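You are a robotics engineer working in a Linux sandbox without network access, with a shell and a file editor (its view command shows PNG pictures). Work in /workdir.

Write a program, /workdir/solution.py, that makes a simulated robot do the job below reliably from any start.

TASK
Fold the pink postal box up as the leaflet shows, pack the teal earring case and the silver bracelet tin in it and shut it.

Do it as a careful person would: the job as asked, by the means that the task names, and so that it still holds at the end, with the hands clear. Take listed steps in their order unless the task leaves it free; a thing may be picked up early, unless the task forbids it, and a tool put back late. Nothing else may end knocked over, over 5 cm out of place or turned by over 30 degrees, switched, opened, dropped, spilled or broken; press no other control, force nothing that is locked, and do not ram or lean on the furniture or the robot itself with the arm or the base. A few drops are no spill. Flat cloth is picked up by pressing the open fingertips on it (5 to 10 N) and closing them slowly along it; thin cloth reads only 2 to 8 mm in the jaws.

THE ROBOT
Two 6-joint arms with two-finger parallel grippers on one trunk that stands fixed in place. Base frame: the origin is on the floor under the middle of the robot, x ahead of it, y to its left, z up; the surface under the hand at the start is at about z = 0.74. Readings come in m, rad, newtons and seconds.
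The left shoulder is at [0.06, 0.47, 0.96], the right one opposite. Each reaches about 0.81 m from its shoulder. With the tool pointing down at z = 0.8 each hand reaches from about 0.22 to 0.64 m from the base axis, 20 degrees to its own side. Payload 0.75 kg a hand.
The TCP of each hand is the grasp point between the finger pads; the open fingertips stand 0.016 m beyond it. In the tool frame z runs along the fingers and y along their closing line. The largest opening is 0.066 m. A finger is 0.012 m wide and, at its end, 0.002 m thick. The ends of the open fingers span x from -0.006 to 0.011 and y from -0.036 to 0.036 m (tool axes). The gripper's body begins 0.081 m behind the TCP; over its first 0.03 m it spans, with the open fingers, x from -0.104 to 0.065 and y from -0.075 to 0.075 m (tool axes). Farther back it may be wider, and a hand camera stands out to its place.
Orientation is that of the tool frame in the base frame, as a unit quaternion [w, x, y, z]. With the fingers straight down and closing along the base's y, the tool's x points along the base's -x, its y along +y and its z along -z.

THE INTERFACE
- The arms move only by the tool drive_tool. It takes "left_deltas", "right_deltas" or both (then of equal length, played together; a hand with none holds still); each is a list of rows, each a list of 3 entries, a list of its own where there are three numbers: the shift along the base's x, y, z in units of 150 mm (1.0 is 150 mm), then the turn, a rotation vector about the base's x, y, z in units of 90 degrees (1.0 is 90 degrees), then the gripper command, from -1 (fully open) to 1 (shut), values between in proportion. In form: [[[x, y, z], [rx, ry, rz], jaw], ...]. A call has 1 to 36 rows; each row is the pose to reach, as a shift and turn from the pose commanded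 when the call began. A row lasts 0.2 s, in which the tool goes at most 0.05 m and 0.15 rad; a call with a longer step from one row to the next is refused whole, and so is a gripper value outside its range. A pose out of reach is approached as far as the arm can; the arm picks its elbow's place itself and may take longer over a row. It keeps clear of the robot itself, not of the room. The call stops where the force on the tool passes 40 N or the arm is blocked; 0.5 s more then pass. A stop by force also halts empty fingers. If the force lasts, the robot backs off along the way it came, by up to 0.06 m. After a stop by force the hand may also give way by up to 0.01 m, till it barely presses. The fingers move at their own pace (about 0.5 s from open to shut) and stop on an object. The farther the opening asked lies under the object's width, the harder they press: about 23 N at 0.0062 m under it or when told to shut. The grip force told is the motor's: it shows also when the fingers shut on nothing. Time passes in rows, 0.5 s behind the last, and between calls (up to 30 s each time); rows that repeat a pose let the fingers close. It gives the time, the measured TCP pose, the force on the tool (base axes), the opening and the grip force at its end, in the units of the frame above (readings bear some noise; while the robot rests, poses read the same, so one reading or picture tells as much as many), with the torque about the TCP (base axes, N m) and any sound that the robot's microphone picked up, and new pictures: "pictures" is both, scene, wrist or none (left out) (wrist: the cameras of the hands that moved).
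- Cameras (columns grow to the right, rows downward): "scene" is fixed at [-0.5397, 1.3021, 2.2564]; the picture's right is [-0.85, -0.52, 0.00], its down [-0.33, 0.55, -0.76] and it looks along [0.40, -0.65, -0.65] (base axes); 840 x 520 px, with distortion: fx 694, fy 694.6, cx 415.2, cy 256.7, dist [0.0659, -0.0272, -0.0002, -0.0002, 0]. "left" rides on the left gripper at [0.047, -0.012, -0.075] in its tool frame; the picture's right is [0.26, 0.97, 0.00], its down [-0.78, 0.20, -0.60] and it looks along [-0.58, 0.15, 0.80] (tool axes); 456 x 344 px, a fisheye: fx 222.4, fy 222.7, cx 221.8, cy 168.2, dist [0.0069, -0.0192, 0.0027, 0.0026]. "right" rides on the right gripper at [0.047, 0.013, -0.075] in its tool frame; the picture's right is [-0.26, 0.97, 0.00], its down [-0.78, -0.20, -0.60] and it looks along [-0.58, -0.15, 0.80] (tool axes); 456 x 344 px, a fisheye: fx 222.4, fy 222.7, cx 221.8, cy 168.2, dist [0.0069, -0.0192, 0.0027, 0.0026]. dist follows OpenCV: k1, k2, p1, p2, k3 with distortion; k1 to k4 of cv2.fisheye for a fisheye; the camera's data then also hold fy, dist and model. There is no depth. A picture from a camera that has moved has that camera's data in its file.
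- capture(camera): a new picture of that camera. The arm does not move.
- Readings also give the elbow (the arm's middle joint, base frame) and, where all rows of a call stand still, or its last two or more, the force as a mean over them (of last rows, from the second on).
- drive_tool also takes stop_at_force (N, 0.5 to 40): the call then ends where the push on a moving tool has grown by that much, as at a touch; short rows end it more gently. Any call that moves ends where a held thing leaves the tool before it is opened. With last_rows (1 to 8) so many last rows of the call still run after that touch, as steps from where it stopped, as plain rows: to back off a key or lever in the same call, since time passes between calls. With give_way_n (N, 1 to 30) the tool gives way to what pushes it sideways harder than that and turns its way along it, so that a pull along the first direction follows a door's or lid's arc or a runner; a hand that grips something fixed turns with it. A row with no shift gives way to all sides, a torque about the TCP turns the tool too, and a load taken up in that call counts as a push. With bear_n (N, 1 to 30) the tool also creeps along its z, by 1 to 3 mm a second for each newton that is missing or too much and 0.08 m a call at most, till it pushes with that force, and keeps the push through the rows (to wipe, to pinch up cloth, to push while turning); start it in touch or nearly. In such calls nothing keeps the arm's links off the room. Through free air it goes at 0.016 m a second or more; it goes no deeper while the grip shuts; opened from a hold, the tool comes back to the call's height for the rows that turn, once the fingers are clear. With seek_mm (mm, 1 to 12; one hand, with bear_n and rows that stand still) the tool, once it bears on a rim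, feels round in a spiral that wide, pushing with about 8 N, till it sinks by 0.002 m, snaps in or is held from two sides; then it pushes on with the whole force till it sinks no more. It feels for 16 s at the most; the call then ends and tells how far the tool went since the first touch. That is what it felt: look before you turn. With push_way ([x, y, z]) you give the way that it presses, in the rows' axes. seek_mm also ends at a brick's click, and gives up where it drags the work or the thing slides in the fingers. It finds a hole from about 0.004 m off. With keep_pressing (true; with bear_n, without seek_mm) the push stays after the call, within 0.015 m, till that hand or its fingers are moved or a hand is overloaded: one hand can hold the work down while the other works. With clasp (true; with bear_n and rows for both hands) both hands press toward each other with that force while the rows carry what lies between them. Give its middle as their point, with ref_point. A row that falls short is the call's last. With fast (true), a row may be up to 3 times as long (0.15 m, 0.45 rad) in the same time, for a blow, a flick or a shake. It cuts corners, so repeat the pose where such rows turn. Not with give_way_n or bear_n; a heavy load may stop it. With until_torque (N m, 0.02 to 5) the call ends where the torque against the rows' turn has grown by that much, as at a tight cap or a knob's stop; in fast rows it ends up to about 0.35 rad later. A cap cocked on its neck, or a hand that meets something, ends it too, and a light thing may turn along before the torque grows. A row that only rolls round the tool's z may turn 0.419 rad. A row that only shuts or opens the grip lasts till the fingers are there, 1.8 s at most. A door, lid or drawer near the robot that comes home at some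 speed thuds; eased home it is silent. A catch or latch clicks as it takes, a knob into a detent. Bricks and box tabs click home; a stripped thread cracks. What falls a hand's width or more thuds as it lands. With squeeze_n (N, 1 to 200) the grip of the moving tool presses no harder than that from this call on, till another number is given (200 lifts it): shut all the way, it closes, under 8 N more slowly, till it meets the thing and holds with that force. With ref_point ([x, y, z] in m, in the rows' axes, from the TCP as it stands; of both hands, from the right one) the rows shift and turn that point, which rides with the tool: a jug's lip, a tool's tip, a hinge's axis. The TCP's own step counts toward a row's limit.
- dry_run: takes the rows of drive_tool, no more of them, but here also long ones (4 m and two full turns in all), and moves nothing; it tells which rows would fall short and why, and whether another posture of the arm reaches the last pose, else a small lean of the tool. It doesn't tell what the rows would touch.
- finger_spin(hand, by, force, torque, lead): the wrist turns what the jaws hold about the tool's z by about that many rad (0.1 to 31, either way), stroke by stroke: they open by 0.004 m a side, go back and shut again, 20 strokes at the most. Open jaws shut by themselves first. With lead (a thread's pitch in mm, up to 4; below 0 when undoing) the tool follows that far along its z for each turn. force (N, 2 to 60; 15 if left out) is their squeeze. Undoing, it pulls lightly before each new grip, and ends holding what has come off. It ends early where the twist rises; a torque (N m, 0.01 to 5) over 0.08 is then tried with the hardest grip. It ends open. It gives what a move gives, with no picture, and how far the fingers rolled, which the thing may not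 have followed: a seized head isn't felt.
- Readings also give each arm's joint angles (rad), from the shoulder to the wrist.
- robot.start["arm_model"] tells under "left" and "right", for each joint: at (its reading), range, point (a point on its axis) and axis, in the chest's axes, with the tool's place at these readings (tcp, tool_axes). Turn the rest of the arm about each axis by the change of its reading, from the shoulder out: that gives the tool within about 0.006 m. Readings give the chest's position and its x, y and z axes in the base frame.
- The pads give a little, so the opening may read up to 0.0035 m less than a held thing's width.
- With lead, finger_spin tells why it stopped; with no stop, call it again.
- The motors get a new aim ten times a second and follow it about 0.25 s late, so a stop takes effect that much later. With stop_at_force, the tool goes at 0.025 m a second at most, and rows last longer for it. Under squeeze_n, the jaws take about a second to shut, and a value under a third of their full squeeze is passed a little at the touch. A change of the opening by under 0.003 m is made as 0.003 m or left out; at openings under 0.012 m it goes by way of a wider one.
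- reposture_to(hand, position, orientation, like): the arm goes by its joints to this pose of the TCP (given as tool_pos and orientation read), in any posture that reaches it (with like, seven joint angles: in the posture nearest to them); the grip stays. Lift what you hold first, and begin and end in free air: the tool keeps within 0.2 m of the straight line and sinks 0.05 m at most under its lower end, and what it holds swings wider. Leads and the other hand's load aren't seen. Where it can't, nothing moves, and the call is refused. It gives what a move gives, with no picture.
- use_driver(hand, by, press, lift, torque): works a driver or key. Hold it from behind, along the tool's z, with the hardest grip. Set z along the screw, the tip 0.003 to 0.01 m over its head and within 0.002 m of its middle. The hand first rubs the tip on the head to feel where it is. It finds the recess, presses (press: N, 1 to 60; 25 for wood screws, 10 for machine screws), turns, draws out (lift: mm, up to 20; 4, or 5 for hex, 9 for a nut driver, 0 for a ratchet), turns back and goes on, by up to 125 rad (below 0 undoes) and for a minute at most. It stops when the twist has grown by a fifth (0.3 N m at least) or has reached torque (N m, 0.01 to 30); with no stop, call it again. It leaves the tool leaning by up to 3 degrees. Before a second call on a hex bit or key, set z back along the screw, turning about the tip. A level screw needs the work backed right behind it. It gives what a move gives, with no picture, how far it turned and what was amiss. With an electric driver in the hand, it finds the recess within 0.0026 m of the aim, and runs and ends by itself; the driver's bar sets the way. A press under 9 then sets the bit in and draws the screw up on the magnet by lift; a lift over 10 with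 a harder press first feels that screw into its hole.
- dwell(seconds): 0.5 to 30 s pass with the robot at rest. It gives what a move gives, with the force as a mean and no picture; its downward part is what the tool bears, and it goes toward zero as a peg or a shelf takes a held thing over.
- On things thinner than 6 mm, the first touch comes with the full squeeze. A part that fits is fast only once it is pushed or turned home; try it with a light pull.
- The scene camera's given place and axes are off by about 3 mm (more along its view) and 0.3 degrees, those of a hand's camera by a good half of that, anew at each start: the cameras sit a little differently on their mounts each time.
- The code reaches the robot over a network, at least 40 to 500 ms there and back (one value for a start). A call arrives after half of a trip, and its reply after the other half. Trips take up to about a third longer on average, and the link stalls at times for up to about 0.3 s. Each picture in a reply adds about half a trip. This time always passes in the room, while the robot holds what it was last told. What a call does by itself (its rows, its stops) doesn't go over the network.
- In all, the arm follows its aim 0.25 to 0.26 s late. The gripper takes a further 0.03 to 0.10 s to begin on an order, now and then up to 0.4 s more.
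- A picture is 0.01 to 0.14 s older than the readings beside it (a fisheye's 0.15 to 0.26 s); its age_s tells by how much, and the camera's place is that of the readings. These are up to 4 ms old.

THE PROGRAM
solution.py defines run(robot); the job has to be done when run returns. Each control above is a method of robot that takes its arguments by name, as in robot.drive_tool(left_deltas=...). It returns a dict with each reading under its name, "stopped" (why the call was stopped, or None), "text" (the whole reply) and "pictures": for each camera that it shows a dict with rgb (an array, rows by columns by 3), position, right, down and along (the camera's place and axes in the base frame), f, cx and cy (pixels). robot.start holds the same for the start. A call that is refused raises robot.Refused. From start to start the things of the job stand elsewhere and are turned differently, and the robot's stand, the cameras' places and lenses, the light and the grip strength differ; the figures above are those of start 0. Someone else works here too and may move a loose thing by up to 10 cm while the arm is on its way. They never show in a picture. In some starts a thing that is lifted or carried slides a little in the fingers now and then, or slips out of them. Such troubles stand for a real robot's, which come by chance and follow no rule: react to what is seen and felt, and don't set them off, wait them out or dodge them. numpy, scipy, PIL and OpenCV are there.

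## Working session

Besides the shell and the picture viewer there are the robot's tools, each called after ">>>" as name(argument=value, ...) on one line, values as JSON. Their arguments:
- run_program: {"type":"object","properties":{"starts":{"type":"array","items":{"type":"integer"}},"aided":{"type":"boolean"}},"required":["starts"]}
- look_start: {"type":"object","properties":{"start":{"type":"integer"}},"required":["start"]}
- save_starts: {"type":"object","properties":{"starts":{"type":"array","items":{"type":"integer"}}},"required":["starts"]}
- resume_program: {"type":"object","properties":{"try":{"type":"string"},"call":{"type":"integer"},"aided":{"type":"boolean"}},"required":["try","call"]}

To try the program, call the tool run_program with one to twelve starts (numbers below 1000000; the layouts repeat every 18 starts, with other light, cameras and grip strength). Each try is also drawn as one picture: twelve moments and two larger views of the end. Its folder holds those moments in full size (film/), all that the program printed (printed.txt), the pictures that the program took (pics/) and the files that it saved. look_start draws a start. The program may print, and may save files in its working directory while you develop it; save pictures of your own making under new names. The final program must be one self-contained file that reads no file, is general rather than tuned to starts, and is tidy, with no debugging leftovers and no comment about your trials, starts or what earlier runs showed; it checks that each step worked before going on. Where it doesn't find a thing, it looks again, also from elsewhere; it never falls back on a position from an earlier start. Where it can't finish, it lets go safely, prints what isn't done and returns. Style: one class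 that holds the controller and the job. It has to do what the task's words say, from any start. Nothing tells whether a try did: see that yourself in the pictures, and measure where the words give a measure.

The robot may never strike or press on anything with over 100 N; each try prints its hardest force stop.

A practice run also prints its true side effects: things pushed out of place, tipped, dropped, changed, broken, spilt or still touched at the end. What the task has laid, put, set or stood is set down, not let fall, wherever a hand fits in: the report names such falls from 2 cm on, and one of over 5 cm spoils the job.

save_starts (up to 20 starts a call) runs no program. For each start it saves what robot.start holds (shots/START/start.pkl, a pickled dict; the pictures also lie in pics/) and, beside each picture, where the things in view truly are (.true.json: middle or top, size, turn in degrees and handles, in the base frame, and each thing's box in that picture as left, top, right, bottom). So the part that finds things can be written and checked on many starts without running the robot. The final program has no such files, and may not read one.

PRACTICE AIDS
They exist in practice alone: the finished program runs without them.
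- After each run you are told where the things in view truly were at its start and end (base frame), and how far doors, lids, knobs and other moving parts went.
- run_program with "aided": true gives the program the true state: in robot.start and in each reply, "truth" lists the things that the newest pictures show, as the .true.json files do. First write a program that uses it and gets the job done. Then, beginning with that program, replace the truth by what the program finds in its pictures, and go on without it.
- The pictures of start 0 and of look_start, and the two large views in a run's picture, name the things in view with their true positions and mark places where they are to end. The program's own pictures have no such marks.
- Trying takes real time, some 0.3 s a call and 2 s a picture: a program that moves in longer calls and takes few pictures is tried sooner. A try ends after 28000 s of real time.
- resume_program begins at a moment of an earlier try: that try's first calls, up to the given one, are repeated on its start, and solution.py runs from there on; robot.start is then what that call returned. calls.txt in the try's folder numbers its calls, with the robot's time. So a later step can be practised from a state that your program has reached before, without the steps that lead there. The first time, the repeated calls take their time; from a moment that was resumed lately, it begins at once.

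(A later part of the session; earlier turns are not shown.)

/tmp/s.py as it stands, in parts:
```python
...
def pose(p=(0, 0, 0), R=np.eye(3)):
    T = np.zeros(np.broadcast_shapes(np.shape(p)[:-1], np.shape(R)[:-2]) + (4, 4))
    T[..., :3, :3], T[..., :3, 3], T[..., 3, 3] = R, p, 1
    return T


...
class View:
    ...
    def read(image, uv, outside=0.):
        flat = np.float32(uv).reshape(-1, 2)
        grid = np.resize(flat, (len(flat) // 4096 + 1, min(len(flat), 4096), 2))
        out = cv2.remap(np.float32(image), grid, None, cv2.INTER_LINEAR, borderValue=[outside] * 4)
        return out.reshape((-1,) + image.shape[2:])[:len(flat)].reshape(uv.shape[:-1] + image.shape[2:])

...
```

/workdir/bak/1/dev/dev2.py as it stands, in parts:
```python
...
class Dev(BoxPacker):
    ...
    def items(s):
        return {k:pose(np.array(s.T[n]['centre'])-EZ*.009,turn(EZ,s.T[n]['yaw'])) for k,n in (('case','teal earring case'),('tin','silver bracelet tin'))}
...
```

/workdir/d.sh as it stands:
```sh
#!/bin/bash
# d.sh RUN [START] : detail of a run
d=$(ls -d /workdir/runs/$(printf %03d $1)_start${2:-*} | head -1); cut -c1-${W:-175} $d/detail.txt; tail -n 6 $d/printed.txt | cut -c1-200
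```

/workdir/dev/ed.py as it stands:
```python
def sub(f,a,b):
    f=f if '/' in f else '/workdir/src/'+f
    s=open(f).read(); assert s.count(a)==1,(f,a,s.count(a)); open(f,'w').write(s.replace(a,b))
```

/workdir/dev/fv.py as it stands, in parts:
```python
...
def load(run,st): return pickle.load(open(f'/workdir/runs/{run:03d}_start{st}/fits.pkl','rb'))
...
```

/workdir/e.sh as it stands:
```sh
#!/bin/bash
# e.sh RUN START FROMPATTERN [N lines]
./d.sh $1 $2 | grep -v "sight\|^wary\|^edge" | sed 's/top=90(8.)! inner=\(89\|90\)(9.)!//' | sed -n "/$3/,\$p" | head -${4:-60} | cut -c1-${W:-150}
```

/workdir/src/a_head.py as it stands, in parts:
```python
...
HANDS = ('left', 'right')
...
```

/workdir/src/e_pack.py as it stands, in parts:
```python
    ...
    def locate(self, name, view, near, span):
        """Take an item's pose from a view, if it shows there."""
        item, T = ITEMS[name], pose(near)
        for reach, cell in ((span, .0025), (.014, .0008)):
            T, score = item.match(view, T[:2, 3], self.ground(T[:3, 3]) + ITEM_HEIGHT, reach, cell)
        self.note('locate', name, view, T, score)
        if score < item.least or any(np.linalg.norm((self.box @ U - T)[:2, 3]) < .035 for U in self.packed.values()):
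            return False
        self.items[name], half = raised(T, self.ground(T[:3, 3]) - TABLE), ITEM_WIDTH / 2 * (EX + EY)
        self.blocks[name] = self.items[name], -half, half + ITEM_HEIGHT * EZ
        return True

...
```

```bash
cd /workdir; cat > /tmp/x.py <<'E'
from ed import sub
sub('e_pack.py','''        """Take an item's pose from a view, if it shows there."""
        item, T = ITEMS[name], pose(near)
''','''        """Take an item's pose from a view, if it shows there; a narrow search leaves less room for a mistake."""
        item, T = ITEMS[name], pose(near)
        least = item.least * (.7 if span < .1 else 1)
''')
sub('e_pack.py','if score < item.least or any','if score < least or any')
E
PYTHONPATH=dev python3 /tmp/x.py; python3 dev/assemble.py; python3 dev/unused.py solution.py; awk 'length>120' solution.py; python3 -c "import ast;ast.parse(open('solution.py').read())"; wc -l solution.py; ./e.sh 121 1037 "blocked" 3; grep -n -B8 "blocked" runs/121_start1037/detail.txt | cut -c1-170; cat src/c_plan.py
```

```text
1919 lines
unused method __init__
unused method __init__
unused method __init__
unused global run
1919 solution.py
   >> 222 stopped in row 21 (right hand): the arm was blocked (arm near the robot's body); the commanded pose is now the measured one
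RECOVER 222 None []
off #224 left 0 [0.5 0.5 1.  1.  1.  1.  1.  1.  1.  1.  2.  2.  2.  2.  2.  2.  2.  2. ]
88-== lifting the inner wall #204 t=689 real=635
89-plan left 1.0 at 0.34,0.14,208
90-  stroke 8,10,-30,1 hold 12,19 z -0.4,-0.1,-0.9
91-  look #206 r sh 0.76 n 115 err 4,-2,0,0.2 
92-  look #211 l sh 0.67 n 72 err 6,-1,1,0.1 
93-edge #214 [-0.2  0.9] 9
94-  look #217 l sh 0.68 n 45 err 6,-2,2,-0.1 top=9(7) inner=9(7)
95-  route #220 cost 1.7 lack 7,-17,9
96:   >> 222 stopped in row 21 (right hand): the arm was blocked (arm near the robot's body); the commanded pose is now the measured one

    # ---------------------------------------------------------------- planning

    def balls(self, h, T, width):
        """Middles and radii of the balls that stand for hand and forearm at an array of poses."""
        hand, q = hand_balls(T, width), self.ik(h, T)
        yaw, a = SIDE[h] * q[..., 0], q[..., 1] + BEND
        elbow = self.shoulder[h] + UPPER * np.stack([np.cos(yaw) * np.sin(a), np.sin(yaw) * np.sin(a), np.cos(a)], -1)
        wrist = hand[..., -1:, :]
        forearm = wrist + np.array([[.18], [.36], [.55]]) * (elbow[..., None, :] - wrist)
        return np.concatenate([hand, forearm], -2), np.r_[BALLS[:, 3], .04, .04, .04]

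    def room_clearance(self, P, r):
        """Least distance of the balls from the robot's stand, the arms' feet and the things that stand about."""
        d = np.minimum(box_distance(P, *PLATFORM), box_distance(np.abs(P) - self.shoulder['left'], *ARM_FOOT)) - .012
        d = np.minimum(d, np.hypot(P[..., 0], P[..., 1]) - COLUMN)
        for T, low, high in self.blocks.values():
            d = np.minimum(d, box_distance(apply(inv(T), P), low, high))
        return (d - r).min(-1)

    def off_desk(self, P):
        """How far points lie outside the desk, as far as that is known."""
        return np.maximum(0, (P[..., :2] @ self.desk[:, :2].T + self.desk[:, 2]).max(-1))

    def posture_cost(self, q):
        """Zero for easy postures; grows toward full stretch, a straight wrist and the joints' ends."""
        room = (np.minimum(q - self.limits[:, 0], self.limits[:, 1] - q) * [1, 2.5, 1, 1, 1, 1]).min(-1)
        return (np.maximum(0, .95 - q[..., 2]) / .3) ** 4 + (np.maximum(0, .7 - q[..., 4]) / .2) ** 4 \
            + (np.maximum(0, .35 - room) / .15) ** 4

    def task(self, paths, costs, widths, states, touching):
        """Of N paths of K poses (box frame), those that keep clear of the card in its K states.
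        Balls nearer to the tip than 'touching' may meet it."""
        far, picks = BALLS[:, 2] < TIP - touching, np.arange(len(paths))
        P, card = hand_balls(paths, widths)[..., far, :], np.ones(len(paths))
        costs = costs + (np.maximum(0, .02 - apply(paths, RAIL)[..., 2].min((1, 2))) / .005) ** 2
        for k, state in enumerate(states):
            card = np.minimum(card, card_clearance(P[picks, k % len(widths)], BALLS[far, 3], {**self.angles, **state}))
            total = costs[picks] + (np.maximum(0, .006 - card) / .005) ** 2
            picks, card, total = (a[total < total.min() + 6] for a in (picks, card, total))
        return Task(paths[picks], total, widths, picks)

    def holds(self, spots, states=({},), height=CARD):
        """Ways to press the shut fingers down on the card at spots (x, y in mm, cost)."""
        grid = np.array(list(product(range(len(spots)), (10, 22, 34, 44, 54), range(0, 360, 20), range(0, 360, 45))))
        spot = np.array(spots, float)[grid[:, 0]]
        R = turn(EZ, grid[:, 2]) @ turn(-EY, grid[:, 1]) @ DOWN @ turn(EZ, grid[:, 3])
        T = by_tip(np.c_[spot[:, :2] * MM, np.full(len(spot), height)], R)
        task = self.task(T[:, None], spot[:, 2] + (grid[:, 1] / 55) ** 2, np.zeros(1), states, .012)
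        return task._replace(presses=True)

    def stretch(self, h, box, task):
        """What each path asks of the arm. Pressing beside the desk costs extra, so does card that would
        swing into something, and so do poses that went wrong."""
        T = box @ task.paths
        q = self.ik(h, T)
        cost = task.costs + self.posture_cost(q).max(1) + 100 * (np.abs(np.diff(q, axis=1)) > 2).any((1, 2))
        if task.presses:
            cost += (self.off_desk(apply(T[:, -1], EZ * TIP)) / .008) ** 2
        if len(task.sweep):
            cost += (max(0, .004 - self.room_clearance(apply(box, task.sweep), 0)) / .005) ** 2
        for U in self.mishaps[h]:
            cost += 2.5 * np.exp(-(((task.paths - U) * [1.6, 1.6, 1.6, 5]) ** 2).sum((2, 3)).min(1))
        return cost

    def ranked(self, h, box, task):
        """The task's paths that suit hand h, best first, and their costs."""
        cost = self.stretch(h, box, task)
        i = np.argsort(cost)[:900]
        room = self.room_clearance(*self.balls(h, box @ task.paths[i], task.widths)).min(1)
        cost = cost[i] + (np.maximum(0, .02 - room) / .01) ** 2
        return i[np.argsort(cost)], np.sort(cost)

    def crowding(self, h, T, widths, g, U, width):
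        """Cost of hand h's N paths against hand g's M poses."""
        (A, ra), (B, rb) = self.balls(h, T, widths), self.balls(g, U, width)
        return (np.maximum(0, .035 - apart(A.reshape(len(A), -1, 3), np.tile(ra, A.shape[1]), B, rb)) / .01) ** 2

    def choose(self, box, task, *partners):
        """The best hand and path for a task, with the other hand's paths for its parts in it."""
        plans = []
        for h in task.hands:
            (top, cost), g, others = (a[:40] for a in self.ranked(h, box, task)), OTHER[h], []
            for partner in partners if cost[0] < 20 else ():
                fair, other = (np.r_[a[:40], a[40:700:6]] for a in self.ranked(g, box, partner))
                T, U = box @ task.paths[top], box @ partner.paths[fair, -1]
                total = other + self.crowding(h, T, task.widths, g, U, partner.widths[-1])
                if partner.coupling is not None:
                    total += partner.coupling[top][:, fair]
                cost, others = cost + total.min(1), others + [fair[total.argmin(1)]]
            i = cost.argmin()
            plans.append(Plan(cost[i], h, top[i], [picks[i] for picks in others]))
        return min(plans)

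    def overhang(self, boxes):
        return self.off_desk(apply(boxes, oblong(0, .02, .12, .14))).max(1)

    def places(self):
        """Where the box has room, as steps (x, y, yaw), and what it costs to slide it there."""
        turns = np.radians(np.arange(-96, 97, 12)) if self.handles() else [0.]
        steps = np.array(list(product(np.arange(-.18, .19, .02), np.arange(-.3, .31, .03), turns)))
        boxes = slid(self.box, steps)
        cost = 1.5 + np.hypot(*steps[:, :2].T) / .2 + np.abs(steps[:, 2]) / 1.2 + (self.overhang(boxes) / .012) ** 2
        for T in self.barred:
            cost += 6 * np.exp(-(((boxes - T) * [2, 2, 2, 20]) ** 2).sum((1, 2)))
        fair = cost < 6
        fair[fair] = self.room_clearance(apply(boxes[fair], outline_points(self.angles)), 0) > .015
        return steps[fair], cost[fair]

    def way(self, step):
        """Poses through which the box gets to a step, on a bow if the straight way is blocked."""
        t, rim = np.linspace(0, 1, 9)[:, None], outline_points(self.angles)
        least = min(.015, self.room_clearance(apply(self.box, rim), 0) - .002)
        for bow in [0] + [size * direction for size in (.025, .05) for direction in CIRCLE[::3]]:
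            boxes = slid(self.box, t * step + 4 * t * (1 - t) * bow)
            if self.room_clearance(apply(boxes, rim), 0).min() > least and self.overhang(boxes[1:]).max() < .03:
                return boxes
        return None

    def better_place(self, limit, task, partners):
        """The way to a place where the task costs less than the limit, the way counted."""
        few = [t._replace(paths=t.paths[i], costs=t.costs[i]) for t in (task, *partners)
               for i in [np.arange(len(t.costs))[::len(t.costs) // (250 // len(t.widths)) + 1]]]

        def roughly(costs, step):
            box = slid(self.box, step)
            return min(sum(costs(g, box, t).min() for g, t in zip((h, OTHER[h], OTHER[h]), few)) for h in task.hands)

        steps, toll = self.places()
        guess = toll + [roughly(self.stretch, step) for step in steps]
        ways = {i: self.way(steps[i]) for i in np.argsort(guess)[:300] if guess[i] < limit + .5}
        likely = [i for i, way in ways.items() if way is not None]
        guess = toll[likely] + [roughly(lambda *args: self.ranked(*args)[1], steps[i]) for i in likely]
        excess, best = np.zeros(len(likely)), None
        for _ in range(min(24, len(likely))):
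            k = np.argmin(guess + excess)
            if guess[k] + excess[k] > limit + .5:
                break
            i = likely[k]
            cost = toll[i] + self.choose(ways[i][-1], task, *partners).cost
            if cost < limit and self.choose(self.box, self.carrying(ways[i])).cost < 6:
                limit, best = cost, ways[i]
            alike = np.exp(-(((steps[likely] - steps[i]) / [.05, .07, .3]) ** 2).sum(1))
            excess = np.maximum(excess, min(cost - guess[k], 6) * alike)
            excess[k] = np.inf
        return best

    def arrange(self, task, *partners):
        """Plan a task; first slide the box, while it is open, to where the hands get at it well."""
        plan, fair = self.choose(self.box, task, *partners), max(3, 1 + 2 * len(partners))
        for _ in range(4 if self.bent('back', 'lid') < 140 else 0):
            way = self.better_place(min(plan.cost, 14), task, partners) if plan.cost > fair else None
            if way is None:
                break
            self.slide(way)
            plan = self.choose(self.box, task, *partners)
        self.note('plan', plan)
        if plan.cost > 12:
            raise Stuck('no way for the hands to get at the box')
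        return plan

    def route(self, h, goal, width=None):
        """Steps to a posture, round the box and the other arm, and the room that they lack beside that arm."""
        here, widest, g = self.aim[h], max(self.width[h], width or 0), OTHER[h]
        B, rb = self.balls(g, self.true_pose(g, self.aim[g])[None], self.width[g])

        def drawn(q, up, back):
            A = self.true_pose(h, q)
            return self.nearest(h, pose(EZ * up + back * unit((self.shoulder[h] - A[:3, 3]) * [1, 1, 0])) @ A, q)

        best, detours = (np.inf,), [[drawn(here, *d), drawn(goal, *d)] for d in ((.05, .03), (.1, .12), (.16, .05))]
        for extra, via in enumerate([[], *detours, [drawn(here, .1, .03), PARK, drawn(goal, .1, .03)]]):
            steps = self.swing(h, via + [goal], width)
            qs = np.array([here] + [step[0] for step in steps[:-1]])
            qs = np.linspace(qs[:-1], qs[1:], 3, False, axis=1).reshape(-1, 6)
            P, r = self.balls(h, np.array([self.true_pose(h, q) for q in qs]), widest)
            card = card_clearance(apply(inv(self.box), P), r, self.angles) - .03 * bool(self.load)
            d = np.array([self.room_clearance(P, r), card, apart(P, r, B, rb)[:, 0] - .01])
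            lack = np.minimum(np.minimum(d[:, 0], d[:, -1]), .025) - d.min(1)
            cost = .2 * extra + (max(0, lack.max()) / .008) ** 2 + 10 * (qs[:, 4].min() < .35)
            if cost < best[0]:
                best = cost, steps, lack
            if best[0] < .2 * extra + .2:
                break
        self.note('route', best[0], best[2])
        return best[1], best[2][2]

    def travel(self, h, T, width=None, **options):
        """Go through free air; the other hand makes way unless it is at work."""
        self.let_go(h)
        g, goal, descent = OTHER[h], self.solve(h, T), np.array([[T, raised(T, -.07)]])
        steps, lack = self.route(h, goal, width)
        crowding = self.crowding(h, descent, self.width[h], g, self.tool(g)[None], self.width[g])[0, 0]
        if not self.push[g].any() and (lack > .012 or crowding > .3):
            self.park(g)
            steps, lack = self.route(h, goal, width)
        if lack > .035:
            raise Stuck('the other arm is in the way')
        return self.play({h: steps}, **options)

    def park(self, h):
        self.let_go(h)
        if np.abs(self.aim[h] - PARK).max() > .1:
            self.play({h: self.route(h, PARK)[0]})

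    def let_go(self, h):
        if self.held[h]:
            self.held[h] = False
            T = self.true_pose(h, self.aim[h])
            self.follow(h, [(raised(T, up), 0., np.zeros(3)) for up in (.002, .012, .08)], rest=0)

    def hold(self, h, U, force):
        """Press the box on the table with the shut fingers, at a pose in the box frame."""
        self.travel(h, raised(self.box @ U, .08), 0., pictures='wrist')
        self.look(h)
        T = self.box @ U
        self.move(h, raised(T, .008))
        self.settle(h, 2 * MM)
        self.follow(h, [(T, 0., np.zeros(3))] * 2 + [(T, 0., -force * EZ)], .03, 3)
        self.held[h] = True
```

```bash
cd /workdir; sed -n 92,110p runs/121_start1037/detail.txt | cut -c1-170; cat > /tmp/b.py <<'E'
import sys; sys.path.insert(0,'/workdir/dev')
from dev2 import *
L,_=pickle.load(open('/workdir/runs/121_start1037/log.pkl','rb'))
for e in L[1:]:
    if 217<=e[3]['n']<=223:
        r=e[2]; print(e[3]['n'],e[0],{k:(len(v) if hasattr(v,'__len__') else v) for k,v in e[1].items()})
        for h in HANDS: print('   ',h,np.round(r[h+'_tool_pos'],3),np.round(r[h+'_joint angles'],2),np.round(r[h+'_elbow'],2),np.round(r[h+'_contact_force']))
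E
python3 /tmp/b.py; grep -n "PLATFORM\|ARM_FOOT\|COLUMN\|^PARK\|^BALLS" src/a_head.py; sed -n '/^BALLS/,/^$/p' src/a_head.py; grep -l "near the robot's body" runs/*/printed.txt | wc -l;  grep -l "near the robot's body" runs/*/printed.txt
```

```text
  look #211 l sh 0.67 n 72 err 6,-1,1,0.1 
edge #214 [-0.2  0.9] 9
  look #217 l sh 0.68 n 45 err 6,-2,2,-0.1 top=9(7) inner=9(7)
  route #220 cost 1.7 lack 7,-17,9
   >> 222 stopped in row 21 (right hand): the arm was blocked (arm near the robot's body); the commanded pose is now the measured one
RECOVER 222 None []
off #224 left 0 [0.5 0.5 1.  1.  1.  1.  1.  1.  1.  1.  2.  2.  2.  2.  2.  2.  2.  2. ]
off #225 right 2 [39.3 12.9  2.4  6.9 18.9 46.5 55.8 39.8  9.7  2.8  2.9  7.4 21.2 54.5 71.1 48.7 10.5  4. ]
  inspect #232  sh 0.86 n 292 err 4,-1,0,0.1 front=0(3) top=10(7) inner=10(7) eF-=91(88)
== locking the inner wall #232 t=770 real=677
slide #232 left 0.0 by 0.02,-0.03,-12
  look #234 l sh 0.91 n 93 err 4,-3,-0,-0.2 
  inspect #242  sh 0.84 n 392 err 5,-0,0,0.0 front=0(3) top=11(7) inner=11(7) eF-=90(88)
plan left 2.7 at 0.35,0.11,195
  stroke -30,0,-20,1 hold -0,34 z -0.1,-0.6,-0.8
  look #244 r sh 0.76 n 111 err 4,-1,0,0.4 
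  look #248 l sh 0.75 n 161 err 6,-3,1,0.1 
  stroke 2 hold 42,-55 z -0.3,-0.2,-0.9
  look #270 r sh 0.74 n 29 err -0,-5,0,-0.0 
217 capture {}
24:PLATFORM = np.array([-1, -.62, .785]), np.array([.18, .62, .835])       # the robot's, that the arms stand on
25:ARM_FOOT = np.array([-.1, -.1, -.13]), np.array([.1, .1, .04])          # from the shoulder
26:COLUMN = .085                                                           # radius of the one under the platform
39:PARK = np.array([.2, -.37, 1.88, 0, 1.63, .2])
45:BALLS = np.array(
BALLS = np.array(
    [(x, s * y, z, r, s) for s in (1, -1) for x, y, z, r in (
        (4.5, 2, 10, 4), (0, 4, -3, 5), (9, 4, -3, 5), (-6, 9, -20, 8), (13, 9, -20, 8),
        (-12, 13, -38, 10), (17, 13, -38, 10), (-16, 15, -57, 12), (19, 15, -57, 12))]
    + [(x, y, -94, 21, 0) for x in (-17, 9) for y in (-56, -28, 0, 28, 56)]
    + [(53, 0, -85, 21, 0), (-85, 0, -120, 33, 0), (-48, 0, -128, 20, 0),
       (-3, 0, -132, 38, 0), (0, 0, -168, 38, 0), (0, 0, -200, 44, 0)], float) * [MM, MM, MM, MM, 1]

1
runs/121_start1037/printed.txtTraceback (most recent call last):
  File "/tmp/b.py", line 7, in <module>
    for h in HANDS: print('   ',h,np.round(r[h+'_tool_pos'],3),np.round(r[h+'_joint angles'],2),np.round(r[h+'_elbow'],2),np.round(r[h+'_contact_force']))
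                                           ~^^^^^^^^^^^^^^^
KeyError: 'left_tool_pos'
```

```bash
cd /workdir; cat src/e_look.py | sed -n '/def viewpoints/,$p'; sed -n '/def swing/,/def follow/p' src/b_arm.py
```

```text
    def viewpoints(self, target, distances):
        """Hand poses (box frame) whose camera has the target in the clear part of its picture."""
        around = range(0, 360, 30)
        tilt, azimuth, roll, distance = np.array(list(product((5, 20, 35, 50), around, around, distances))).T
        R = turn(EZ, azimuth) @ turn(EY, tilt) @ DOWN @ turn(EZ, roll)
        T = pose(target - R @ unit([-.35, 0, 1]) * distance[:, None], R)
        widths = OPEN * np.array([1, 1, .55, .1])       # the narrow ones keep card from between the fingers
        task = self.task(np.stack([T] + [raised(T, -.03)] * 3, 1), np.zeros(len(T)), widths, [{}] * 4, 0)
        return task._replace(paths=task.paths[:, :2], widths=widths[:2])

    def study(self):
        """Calibrate on close views of the flat blank from postures that differ much; it must lie still meanwhile."""
        for _ in range(3):
            sightings, spots = [], self.viewpoints(np.array([0, .03, 0]), (.13, .16, .2))
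            for h in HANDS:
                self.park(OTHER[h])
                i, cost = self.ranked(h, self.box, spots)
                poses = self.box @ spots.paths[i[cost < cost[0] + 1], 0]
                q, chosen = self.ik(h, poses) * [2, 2, 2, 1, 1, .5], [0]
                for _ in range(6):
                    chosen.append(np.linalg.norm(q[:, None] - q[chosen], axis=2).min(1).argmax())
                for k in sorted(chosen, key=lambda k: q[k, 5]):
                    self.travel(h, poses[k], OPEN, pictures='wrist')
                    sightings += self.sight(self.view(h), .004)
            if sightings:
                view, seen, _ = max(sightings[:4], key=lambda sighting: np.linalg.det(sighting[2]))
                self.travel(view.hand, self.true_pose(view.hand, view.q), OPEN, pictures='wrist')
                again = self.sight(self.view(view.hand), .004)
                shift = [gap(v.T @ inv(s), view.T @ inv(seen))[:2] for v, s, _ in again]
                self.note('still', shift, [s[0].hand[0] for s in sightings])
                if again and np.linalg.norm(shift) < .005:
                    return self.calibrate(sightings)
            for h in HANDS:
                self.park(h)
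            self.box = self.match_box([self.view(h) for h in HANDS], self.angles, self.box[:2, 3], .15,
                                      heading(self.box) + np.radians(np.arange(-45, 46, 3)), .006)[0]
        raise Stuck('the blank cannot be measured')

    def sight(self, view, off):
        """Where the flat blank shows a view's camera to have stood (box frame), and the weight of that."""
        doubt = np.r_[[1e-5] * (len(NAMES) + 2), [off] * 3, [6 * off] * 3]
        guesses = self.box, self.match_near(view, self.angles, .05, 9)
        fit = max((fit_box([view], box, self.angles, doubt) for box in guesses), key=SCORE)
        self.note('sight', view, fit)
        if fit.share < .6 or fit.count < 40:
            return []
        seen = inv(fit.box) @ fit.cameras[0]
        floor = np.array([.0007] * 3 + [.002] * 3) * max(1, seen[2, 3] / .25) ** 2
        spread = np.linalg.inv(fit.info[-6:, -6:] - .99 * np.diag(doubt[-6:] ** -2)) + np.diag(floor ** 2)
        return [(view, seen, np.linalg.inv(np.linalg.cholesky(spread)))]

    def calibrate(self, sightings):
        """Fit the errors of both arms, and the blank's place, to the sightings of this and of earlier places."""
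        self.sightings.append((self.box, sightings))
        scale = np.r_[CALIB_DOUBT, CALIB_DOUBT, [.05, .05, .2] * len(self.sightings)]

        def unpack(x):
            steps = (x * scale)[40:].reshape(-1, 3)
            boxes = [slid(box, step) for (box, _), step in zip(self.sightings, steps)]
            return dict(zip(HANDS, (x * scale)[:40].reshape(2, 20))), boxes

        def errors(x):
            calib, boxes = unpack(x)
            return np.concatenate([x] + [weight @ gap(self.camera(view.hand, view.q, calib[view.hand]), box @ seen)
                                         for box, (_, group) in zip(boxes, self.sightings)
                                         for view, seen, weight in group])

        fit = least_squares(errors, np.zeros(len(scale)), loss='soft_l1', f_scale=2, max_nfev=12)
        self.calib, boxes = unpack(fit.x)
        self.box = boxes[-1]
        self.note('calib', fit.fun[len(scale):])

    def doubt(self, slack, loose, views=0):
        """How far the box's place, its angles and the cameras may be off."""
        angles = [12 if name in loose else 2 if self.angles[name] and name not in self.locked else .01
                  for name in LINKS]
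        return np.r_[slack, slack, 6 * slack, np.radians(angles), ([.0015] * 3 + [.007] * 3) * views]

    @staticmethod
    def try_angles(views, best, name, low, high, doubt):
        for guess in np.linspace(low, high, int((high - low) / 20) + 2):
            if abs(guess - best.angles[name]) > 12:
                best = max(best, fit_box(views, best.box, {**best.angles, name: guess}, doubt), key=SCORE)
        return best

    def estimate(self, views, box, angles, slack, wary=False):
        """The box's pose and angles that fit the views best. Loose creases are tried over their whole range;
        so are, if wary, those that move a panel whose edges do not show where they should, and the locked wall."""
        doubt = self.doubt(slack, self.loose, len(views))
        best = fit_box(views, box, angles, doubt)
        for name, (low, high) in self.loose.items():
            best = self.try_angles(views, best, name, low, high, doubt)
        for name in LINKS if wary and best.share > .5 else ():
            moved = [panel for panel in best.misfits if name in lineage(panel)]
            if moved and name not in self.locked:
                doubt = self.doubt(slack, [name, *moved, *self.loose], len(views))
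                fit = self.try_angles(views, best, name, -30 * ('ear' in name), 100, doubt)
                self.note('wary', name, np.round(fit.score - best.score), round(fit.angles[name]))
                best = fit if fit.score > best.score + 12 else best
        for sprung in SPRUNG if wary and self.locked else ():
            doubt = self.doubt(slack, [*ROLL, *self.loose], len(views))
            fit = fit_box(views, best.box, {**best.angles, **sprung}, doubt)
            best = fit if fit.score > best.score + 40 and fit.share > .65 and fit.angles['front'] < 70 else best
        rolled = best.angles['top'] + best.angles['inner']       # two creases too close to be told apart
        best.angles.update(top=rolled / 2, inner=rolled / 2)
        return best

    def look(self, h, slack=.004):
        """Take the box's pose as hand h sees it; that cancels what is left of the arm's error."""
        view = self.view(h)
        fit = self.estimate([view], self.box, self.angles, slack)
        self.note('look', [view], fit)
        if fit.share < .55:
            other = self.estimate([view], self.match_near(view, self.angles, .13, 40), self.angles, .01)
            self.note('other', round(other.share, 2), np.round(other.score - fit.score), gap(other.box, self.box)[:2].round(3))
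            better = other.share > fit.share + .15 and other.score > fit.score + 25
            missing = fit.share < .25 and fit.count > 40 * fit.share and len(self.mishaps[h]) < 2
            if missing or better and np.linalg.norm(gap(other.box, self.box)) > .015:
                raise Stuck('the box is not where it was')
        if fit.share > .3:
            self.box = view.T @ inv(fit.cameras[0]) @ fit.box
            self.angles.update({name: fit.angles[name] for name in self.loose})

    def overlook(self, distances, hands):
        """Two views from where the box's place and its loose creases show best; from different sides if by one hand."""
        frames, known = box_frames(self.box, self.angles), np.diag(self.doubt(.002, self.loose) ** -2.)
        middles = {name: apply(f, o.mean(0)) for name, f, o in zip(NAMES, frames, FINE_OUTLINES)}
        target, views = np.mean([middles[name] for name in ['floor', *self.loose]], 0), []
        spots = self.viewpoints(apply(inv(self.box), target), distances)
        for h in hands:
            self.let_go(h)
        order = sorted(hands, key=lambda h: self.tool(h)[2, 3])
        for h in order[0], order[-1]:
            i, cost = (a[:500:8] for a in self.ranked(h, self.box, spots))
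            poses, infos = self.box @ spots.paths[i, 0], []
            if h == order[-1]:
                approaches = np.stack([poses, raised(poses, .1)], 1)
                cost = cost + 4 * self.crowding(h, approaches, OPEN, OTHER[h], self.tool(OTHER[h])[None], OPEN)[:, 0]
            for view in views:
                alike = unit((poses @ self.mount[h])[:, :3, 3] - target) @ unit(view.T[:3, 3] - target)
                cost = cost + (np.maximum(0, alike - .6) / .25) ** 2
            for T in poses:
                *_, ends, J, _ = self.lens[h].slopes(frames, T @ self.mount[h])
                infos.append(known + (J.T * np.where(ends, .1, .03)) @ J)
            k = np.argmax(np.linalg.slogdet(infos)[1] - 3 * cost - .4 * np.abs(self.ik(h, poses) - self.aim[h]).max(1))
            self.travel(h, poses[k], OPEN)
            known = infos[k]
            if len(hands) == 1:
                views.append(self.view(h))
        return views or [self.view(h) for h in hands]

    def inspect(self, slack=.008, hands=HANDS):
        """Measure the box's place and angles afresh; look again from farther off where it does not show as thought."""
        for distances, span, turns in (((.16, .21), .13, 40), ((.26, .31), .13, 40), ((.2, .36), .2, 180)):
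            views = self.overlook(distances, hands)
            fit = self.estimate(views, self.box, self.angles, slack, True)
            if fit.share < .7:
                fit = max([fit] + [self.estimate(views, self.match_near(view, angles, span, turns), angles, .01, True)
                                   for view in views for angles in (self.angles, self.former)], key=SCORE)
            self.note('inspect', views, fit)
            if fit.share > .4:
                self.box, self.angles = fit.box, {name: a if abs(a) > 2.5 else 0. for name, a in fit.angles.items()}
            if self.locked and self.angles['front'] < 70:
                self.locked, self.clicks = {}, 0
                raise Stuck('the front wall has sprung open')
            if fit.share > .6:
                self.loose = {}
                return
        raise Stuck('the box cannot be made out')
    def swing(self, h, postures, width=None):
        """Steps through postures by the joints; the fingers take their new opening on the way."""
        qs = [self.aim[h]]
        for q in postures:
            q0 = qs[-1]
            n = int((np.abs(q - q0) / [.12, .12, .12, .14, .14, .2]).max()) + 2
            qs += [q0 + (q - q0) * (1 - np.cos(np.pi * i / n)) / 2 for i in range(1, n + 1)]
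        steps = [(q, self.width[h] if width is None or i < len(qs) / 3 else width, np.zeros(3))
                 for i, q in enumerate(qs[1:], 1)]
        return steps + steps[-1:] * 2

    def command(self, poses):
        """Go to both hands' commanded poses by the robot's own means, which makes them known; a stop voids both."""
        for _ in range(6):
            for h, T in poses.items():
                goal = dict(position=T[:3, 3].tolist(), like=np.insert(self.ik(h, T), 2, 0).tolist(),
                            orientation=np.roll(Rotation.from_matrix(T[:3, :3]).as_quat(), 1).tolist())
                if self.call('reposture_to', hand=h, **goal)['stopped']:
                    self.cmd = {h: self.reading(h) for h in HANDS}
                    break
                self.cmd[h] = T
            else:
                return
        raise Stuck('the arms keep stopping')

    def sync(self, postures):
        for h, q in postures.items():
            self.aim[h], self.lag[h], self.bias[h], self.push[h] = q, np.zeros(6), np.zeros(6), np.zeros(3)
        self.command({h: self.fk(h, q + self.sag(q)) for h, q in postures.items()})

    def settle(self, h, tol=1 * MM, tries=2):
        """In free air: correct what the arm is still off its aim."""
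        q = self.aim[h]
        for _ in range(tries):
            if np.linalg.norm(gap(self.fk(h, q), self.reading(h))[:3]) < tol:
                break
            at = self.ik(h, self.reading(h))
            self.bias[h] = np.clip(self.bias[h] + (q - at) * np.abs(self.lag[h] / BAND), -.02, .02)
            self.aim[h] = at
            self.play({h: [(q, self.width[h], np.zeros(3))] * 3})
        if np.linalg.norm(gap(self.fk(h, q), self.reading(h))[:3]) > 8 * MM:
            raise Stuck('the hand does not get to its place')
```

```bash
cd /workdir; cat > /tmp/b.py <<'E'
import sys; sys.path.insert(0,'/workdir/dev')
from dev2 import *
L,_=pickle.load(open('/workdir/runs/121_start1037/log.pkl','rb'))
for e in L[1:]:
    if 216<=e[3]['n']<=226:
        r=e[2]; print(e[3]['n'],e[0],{k:(len(v) if hasattr(v,'__len__') else v) for k,v in e[1].items()}, r.get('stopped'))
        for h in HANDS:
            if h+'_tool_pos' in r: print('   ',h,np.round(r[h+'_tool_pos'],3),np.round(r[h+'_joint angles'],2),np.round(r[h+'_elbow'],2),np.round(r[h+'_contact_force']), np.round(e[3]['tool'][h][:3,2],2),np.round(e[3]['tool'][h][:3,0],2))
E
python3 /tmp/b.py; grep -h "blocked" runs/*/printed.txt | sed 's/row [0-9]*//' | cut -c1-150| sort | uniq -c | sort -rn | head -20
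```

```text
216 drive_tool {} None
    left [0.258 0.289 0.792] [0.36 0.32 0.   2.34 0.73 0.86 0.32] [0.2  0.42 1.23] [-2.  0. -2.] [-0.38 -0.36 -0.85] [-0.8  -0.32  0.5 ]
    right [0.329 0.114 0.762] [ 1.17  1.07  0.    0.85 -0.14  0.87  1.23] [ 0.17 -0.2   1.05] [ 4.  8. 23.] [ 0.24  0.26 -0.94] [-0.97 -0.01 -0.25]
217 capture {} None
218 drive_tool {} None
    left [0.259 0.289 0.792] [0.36 0.32 0.   2.34 0.73 0.86 0.33] [0.2  0.42 1.23] [-1.  1. -2.] [-0.38 -0.36 -0.85] [-0.81 -0.32  0.5 ]
    right [0.33 0.12 0.84] [ 1.17  0.97  0.    0.79 -0.12  1.01  1.2 ] [ 0.17 -0.21  1.08] [ 1.  0. -4.] [ 0.24  0.28 -0.93] [-0.97 -0.01 -0.26]
219 drive_tool {} None
    left [0.259 0.289 0.792] [0.36 0.32 0.   2.34 0.72 0.86 0.33] [0.2  0.42 1.23] [-1. -0. -2.] [-0.38 -0.37 -0.85] [-0.8  -0.32  0.5 ]
    right [ 0.301 -0.421  1.082] [ 0.2  -0.37  0.    1.88  0.    1.64  0.2 ] [ 0.01 -0.48  1.26] [-0.  1. -0.] [-0.01 -0.02 -1.  ] [-1.   -0.02  0.01]
220 drive_tool {} None
    left [0.281 0.138 0.888] [ 0.99  0.66  0.    1.28 -0.01  1.8   1.04] [0.19 0.28 1.16] [ 0. -0. -0.] [-0.26  0.5  -0.82] [-0.96 -0.03  0.29]
    right [ 0.301 -0.421  1.082] [ 0.2  -0.37  0.    1.88  0.    1.64  0.2 ] [ 0.01 -0.48  1.26] [-1.  0. -0.] [-0.01 -0.02 -1.  ] [-1.   -0.02  0.01]
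221 drive_tool {} None
    left [0.3   0.421 1.081] [ 0.2  -0.38  0.    1.88  0.    1.64  0.2 ] [0.01 0.48 1.26] [-4. -0. -2.] [ 0.    0.04 -1.  ] [-1.    0.09  0.  ]
    right [ 0.301 -0.421  1.082] [ 0.2  -0.37  0.    1.88  0.    1.64  0.19] [ 0.01 -0.48  1.26] [-0. -0.  0.] [-0.01 -0.02 -1.  ] [-1.   -0.02  0.01]
222 drive_tool {} stopped in row 21 (right hand): the arm was blocked (arm near the robot's body); the commanded pose is now the measured one
    left [0.3   0.421 1.081] [ 0.2  -0.38  0.    1.88  0.    1.64  0.2 ] [0.01 0.48 1.26] [0. 0. 0.] [ 0.    0.04 -1.  ] [-1.    0.09  0.  ]
    right [0.227 0.12  0.852] [ 1.45  0.86  0.    1.02 -0.58  1.03  0.79] [ 0.09 -0.21  1.11] [ 2. 14. -4.] [ 0.52  0.2  -0.83] [-0.46 -0.75 -0.47]
223 reposture_to {} None
    left [0.3   0.421 1.081] [ 0.2  -0.38  0.    1.88  0.    1.64  0.2 ] [0.01 0.48 1.26] [ 2. -1.  1.] [ 0.    0.04 -1.  ] [-1.    0.09  0.  ]
    right [0.227 0.12  0.852] [ 1.45  0.86  0.    1.02 -0.58  1.03  0.79] [ 0.09 -0.21  1.11] [ 2. 15. -3.] [ 0.52  0.2  -0.83] [-0.47 -0.75 -0.47]
224 reposture_to {} None
    left [0.3   0.421 1.081] [ 0.2  -0.38  0.    1.88  0.    1.64  0.2 ] [0.01 0.48 1.26] [ 0. -0.  0.] [ 0.    0.04 -1.  ] [-1.    0.09  0.  ]
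    right [0.227 0.121 0.852] [ 1.45  0.86  0.    1.03 -0.58  1.02  0.79] [ 0.09 -0.21  1.11] [ 2.  9. -1.] [ 0.51  0.21 -0.83] [-0.46 -0.75 -0.47]
225 drive_tool {} None
    left [0.299 0.42  1.2  ] [ 0.21 -0.27  0.    1.38 -0.    2.04  0.19] [0.04 0.48 1.26] [ 2.  0. -1.] [-0.    0.04 -1.  ] [-1.    0.09  0.01]
    right [0.227 0.121 0.852] [ 1.45  0.86  0.    1.03 -0.58  1.02  0.79] [ 0.09 -0.21  1.11] [ 1.  5. -1.] [ 0.51  0.21 -0.83] [-0.46 -0.75 -0.47]
226 drive_tool {} None
    left [0.299 0.42  1.2  ] [ 0.21 -0.27  0.    1.38 -0.    2.04  0.19] [0.04 0.48 1.26] [2. 1. 1.] [-0.    0.04 -1.  ] [-1.    0.09  0.01]
    right [0.277 0.121 0.911] [ 1.36  0.83  0.    0.87 -0.51  1.13  0.59] [ 0.12 -0.21  1.12] [ 0. -0. -1.] [ 0.51  0.2  -0.83] [-0.46 -0.75 -0.47]
      4 shutting the lid: stopped in  (right hand): the arm was blocked; the commanded pose is now the measured one
      1 looking at the box: stopped in  (right hand): the arm was blocked (arm near the robot's body); the commanded pose is now the measured one
```

```bash
cd /workdir; sed -n 1,60p dev/dev2.py | cut -c1-160; cat > /tmp/b.py <<'E'
import sys; sys.path.insert(0,'/workdir/dev')
from dev2 import *
L,_=pickle.load(open('/workdir/runs/121_start1037/log.pkl','rb'))
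for e in L[1:]:
    if 220<=e[3]['n']<=222: print({k:(np.round(v,2) if isinstance(v,np.ndarray) else v) for k,v in e[3].items() if k not in('tang','tool','tpose')})
E
python3 /tmp/b.py | cut -c1-900
```

```text
import sys, pickle, os, glob, time, copy
SRC=''.join(open(f).read() for f in sorted(glob.glob('/workdir/src/[a-y]_*.py')))
_p=f'/tmp/_all_{os.getpid()}.py'; open(_p,'w').write(SRC)
exec(compile(SRC,_p,'exec'))
sys.path.insert(0,'/workdir/dev')
np.set_printoptions(suppress=True,precision=3,linewidth=200)
TN={'back wall':'back','front wall':'front','left side':'side-','right side':'side+','wall top':'top','inner wall':'inner','left back ear':'back ear-','right ba
AB={'back ear-':'eB-','back ear+':'eB+','front ear-':'eF-','front ear+':'eF+','side-':'s-','side+':'s+','wing-':'w-','wing+':'w+'}
def flat_pose(x,y,yaw): return pose((x,y,TABLE),rot(EZ*yaw))
def fmt(v,n=0): return ','.join(f'{x:.{n}f}' for x in v)
class Dev(BoxPacker):
    """truth is only printed, never used"""
    quiet=True; tpose=None; stepno=0
    def __init__(s,robot):
        s.log=[('start',{},robot.start,None)]; s.ncall=0; s.states={}; s.fits=[]; s.shown={}; s.t0=time.time()
        if robot.start.get('t',1)==0: super().__init__(robot)
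        else: s.robot=robot; s.now=robot.start
        s.T={}; s.tang={}; s.upd(robot.start); s.out=open('detail.txt','w')
    def p(s,*a): print(*a,file=s.out,flush=True)
    def upd(s,r):
        if r.get('truth'):
            s.seen={}
            for t in r['truth']:
                n=t['name'].replace('pink postal box','').strip(); s.T[n]=t
                if n in TN: s.tang[TN[n]]=t['now']; s.seen[TN[n]]=t
            if len(s.seen)>=3: s.tpose=s.fitbox()
    def titems(s):
        return {k:pose(np.array(s.T[n]['centre'])-EZ*.009,turn(EZ,s.T[n]['yaw'])) for k,n in (('case','teal earring case'),('tin','silver bracelet tin'))}
    def fitbox(s):
        F=panel_frames(s.tang); A=np.array([F[n][:3,3] for n in s.seen]); B=np.array([t['pivot'] for t in s.seen.values()])
        a,b=A.mean(0),B.mean(0); A=A-a; B=B-b
        yaw=np.arctan2((A[:,0]*B[:,1]-A[:,1]*B[:,0]).sum(),(A[:,:2]*B[:,:2]).sum())
        p=b-rot(EZ*yaw)@a
        return flat_pose(p[0],p[1],yaw)
    def call(s,name,**k):
        r=super().call(name,**k); s.ncall+=1; s.upd(r)
        for l in r.get('text','').split('\n'):
            if l and "stops so far" not in l and not l.startswith(('left_','right_','chest','t:','left joints','right joints')) and name!='capture': s.p('   >>'
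        s.log.append((name,{},{k:v for k,v in r.items() if k not in('pictures','truth')},dict(cmd=dict(s.cmd),tool={h:s.tool(h) for h in HANDS},box=s.box,tpose=
        return r
    def save(s):
        s.states[s.ncall]=pickle.dumps({k:v for k,v in s.__dict__.items() if k not in('robot','log','states','sightings','lens','out','fits','t0')})
    def back(s,run,call,start=None):
        f=glob.glob(f'/workdir/runs/{run:03d}_start'+('*' if start is None else str(start)))[0]
        st=pickle.load(open(f+'/states.pkl','rb')); s.__dict__.update(pickle.loads(st[call])); s.now={k:v for k,v in s.now.items() if k!='pictures'}
        s.lens={h:s.unpack(v) for h,v in st['lens'].items()}; s.sightings=[]; s.__dict__.setdefault('packed',{}); s.__dict__.setdefault('barred',[]); s.bounds=n
        for v in s.lens.values(): v.cover=v.hidden
    def auto(s,*cands):
        t=s.now['t']
        for run,start,call in cands:
            st=pickle.load(open(glob.glob(f'/workdir/runs/{run:03d}_start{start}')[0]+'/states.pkl','rb'))
            if abs(pickle.loads(st[call])['now']['t']-t)<1.5 and np.allclose(pickle.loads(st[call])['now']['left_tool_pos'],s.now['left_tool_pos'],atol=2e-3): r
        raise Exception(f'no state at t={t}')
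    @staticmethod
    def pack_view(v): return (v.pic,v.T,v.hand,v.q,v.hidden)
    @staticmethod
    def unpack(p):
        v=View(*p[:4]); v.hidden=p[4]; v.cover|=v.hidden; return v
    def dump(s):
        for e in s.log[1:]: e[2].pop('pictures',None); e[2].pop('truth',None)
{'cmd': {'left': array([[-0.956,  0.021, -0.292,  0.283],
       [-0.121,  0.88 ,  0.459,  0.137],
       [ 0.266,  0.474, -0.839,  0.896],
       [ 0.   ,  0.   ,  0.   ,  1.   ]]), 'right': array([[-1.   ,  0.001,  0.016,  0.302],
       [ 0.001,  1.   ,  0.003, -0.42 ],
       [-0.016,  0.003, -1.   ,  1.085],
       [ 0.   ,  0.   ,  0.   ,  1.   ]])}, 'box': array([[-0.89,  0.46, -0.  ,  0.33],
       [-0.46, -0.89,  0.  ,  0.14],
       [ 0.  ,  0.  ,  1.  ,  0.74],
       [ 0.  ,  0.  ,  0.  ,  1.  ]]), 'angles': {'front': 0.0, 'top': np.float64(8.600492419846644), 'inner': np.float64(8.600492419846644), 'back': 0.0, 'lid': 0.0, 'flap': 0.0, 'side+': np.float64(89.05503911055935), 'front ear+': np.float64(92.06192116699572), 'back ear+': np.float64(89.89327865952335), 'wing+': 0.0, 'side-': np.float64(92.7164602822565), 'front ear-': np.float64(90.98748237780387), 'back ear-': np.float64(90.47292939684773), 'wing-': 0.0}, 'n': 220}
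{'cmd': {'left': array([[-1.   , -0.002,  0.019,  0.302],
       [-0.003,  1.   , -0.004,  0.421],
       [-0.019, -0.004, -1.   ,  1.086],
       [ 0.   ,  0.   ,  0.   ,  1.   ]]), 'right': array([[-1.   ,  0.001,  0.016,  0.302],
       [ 0.001,  1.   ,  0.003, -0.42 ],
       [-0.016,  0.003, -1.   ,  1.085],
       [ 0.   ,  0.   ,  0.   ,  1.   ]])}, 'box': array([[-0.89,  0.46, -0.  ,  0.33],
       [-0.46, -0.89,  0.  ,  0.14],
       [ 0.  ,  0.  ,  1.  ,  0.74],
       [ 0.  ,  0.  ,  0.  ,  1.  ]]), 'angles': {'front': 0.0, 'top': np.float64(8.600492419846644), 'inner': np.float64(8.600492419846644), 'back': 0.0, 'lid': 0.0, 'flap': 0.0, 'side+': np.float64(89.05503911055935), 'front ear+': np.float64(92.06192116699572), 'back ear+': np.float64(89.89327865952335), 'wing+': 0.0, 'side-': np.float64(92.7164602822565), 'front ear-': np.float64(90.98748237780387), 'back ear-': np.float64(90.47292939684773), 'wing-': 0.0}, 'n': 221}
{'cmd': {'left': array([[-1.   , -0.002,  0.019,  0.302],
       [-0.003,  1.   , -0.004,  0.421],
       [-0.019, -0.004, -1.   ,  1.086],
       [ 0.   ,  0.   ,  0.   ,  1.   ]]), 'right': array([[-0.424, -0.759,  0.494,  0.192],
       [-0.736,  0.606,  0.301,  0.145],
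       [-0.528, -0.236, -0.816,  0.862],
       [ 0.   ,  0.   ,  0.   ,  1.   ]])}, 'box': array([[-0.89,  0.46, -0.  ,  0.33],
       [-0.46, -0.89,  0.  ,  0.14],
       [ 0.  ,  0.  ,  1.  ,  0.74],
       [ 0.  ,  0.  ,  0.  ,  1.  ]]), 'angles': {'front': 0.0, 'top': np.float64(8.600492419846644), 'inner': np.float64(8.600492419846644), 'back': 0.0, 'lid': 0.0, 'flap': 0.0, 'side+': np.float64(89.05503911055935), 'front ear+': np.float64(92.06192116699572), 'back ear+': np.float64(89.89327865952335), 'wing+': 0.0, 'side-': np.float64(92.7164602822565), 'front ear-': np.float64(90.98748237780387), 'back ear-': np.float64(90.47292939684773), 'wing-': 0.0}, 'n': 222}
```

```bash
cd /workdir; cat /tmp/pf.py; for s in 1027 1043 1041 1037; do echo == $s; grep -n "locking" runs/121_start$s/detail.txt; ./e.sh 121 $s "locking the inner" 26 | grep -v "look\|slide\|inspect\|plan\|route"; done
```

```text
import sys; sys.path.insert(0,'/workdir/dev')
from dev2 import *
OFF=0; run,start,h=int(sys.argv[1]),sys.argv[2],sys.argv[3]; h={'l':'left','r':'right'}[h]
log,_=pickle.load(open(f'/workdir/runs/{run:03d}_start{start}/log.pkl','rb'))
for rng in sys.argv[4:]:
    a,b=map(int,rng.split('-'))
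    for name,_,r,e in log[1:]:
        if a<=e['n']<=b and name!='capture' and 'left_tool_pos' in r:
            B=e['box']; T=inv(B)@e['tool'][h]; U=inv(B)@e['tool'][OTHER[h]]; t=e['tang']
            print(e['n'],'tip',fmt(apply(T,TIP_MIDDLE)*1e3,1),'z',fmt(T[:3,2],1),'x',fmt(T[:3,0],1),'F',fmt(B[:3,:3].T@r[h+'_contact_force']),'| o',fmt(apply(U,TIP_MIDDLE)*1e3),'w',round(r[OTHER[h]+'_grip_width']*1e3,1),'Fo',fmt(B[:3,:3].T@r[OTHER[h]+'_contact_force']),'|',*[round(t[k]) for k in ('front','top','inner')])
== 1027
97:== locking the inner wall #209 t=770 real=756
== locking the inner wall #209 t=770 real=756
  stroke -30,0,-20,1 hold 0,34 z 0.1,-0.6,-0.8
  stroke 0 hold 58,-60 z -0.1,-0.1,-1.0
   >> 252 heard: click, click
press #256 True 2
== raising a wing #264 t=901 real=837
  stroke -20,10,-30,1 hold 53,143 z -0.3,0.2,-0.9
reached #293 162 0 -2,-2,1
reached #294 164 4 2,0,1
reached #295 168 7 2,1,0
== raising a wing #301 t=1018 real=1012
== 1043
100:== locking the inner wall #233 t=746 real=671
== locking the inner wall #233 t=746 real=671
  stroke 30,0,20,-1 hold -1,28 z -0.1,-0.7,-0.7
   >> 265 stopped in row 2 (right hand): the held thing left the tool; the commanded pose is now the measured one
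  stroke 0 hold -45,-53 z 0.4,0.0,-0.9
   >> 288 heard: click, click
press #292 True 2
== raising a wing #299 t=917 real=857
  stroke -20,10,-15,1 hold 50,141 z -0.3,0.2,-0.9
reached #335 163 0 2,-0,1
reached #336 164 4 -2,2,2
== 1041
104:== locking the inner wall #239 t=843 real=742
117:== locking the inner wall #291 t=1001 real=977
== locking the inner wall #239 t=843 real=742
  stroke -30,0,-10,1 hold 1,29 z 0.1,-0.8,-0.6
  stroke 0 hold 68,-62 z -0.3,-0.2,-0.9
   >> 277 right hand out of reach, approached as far as the arm can: row 13 (row 13: the arm would meet the other arm; short by 0.009 m and 0.07 rad)
off #279 right 15 [ 4.3 12.6 36.3 42.3 43.5 19.1  4.5  4.   6.1 14.8 41.  36.7 25.9 10.2  3.4  3.3  4.8 16.8]
== locking the inner wall #291 t=1001 real=977
  stroke -30,0,-10,1 hold 1,28 z 0.1,-0.7,-0.7
   >> 304 stopped in row 2 (left hand): the held thing left the tool; the commanded pose is now the measured one
   >> 308 stopped in row 2 (left hand): the held thing left the tool; the commanded pose is now the measured one
  stroke 1 hold 68,-62 z -0.4,-0.4,-0.8
   >> 324 heard: click, click
press #328 True 2
== raising a wing #336 t=1137 real=1103
== 1037
101:== locking the inner wall #232 t=770 real=677
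== locking the inner wall #232 t=770 real=677
  stroke -30,0,-20,1 hold -0,34 z -0.1,-0.6,-0.8
  stroke 2 hold 42,-55 z -0.3,-0.2,-0.9
   >> 275 heard: click, click
press #278 True 2
== raising a wing #286 t=927 real=798
  stroke -20,10,-30,1 hold 20,141 z 0.1,0.4,-0.9
reached #312 165 0 5,2,-1
reached #313 168 2 0,-1,0
== raising a wing #319 t=1054 real=999
```

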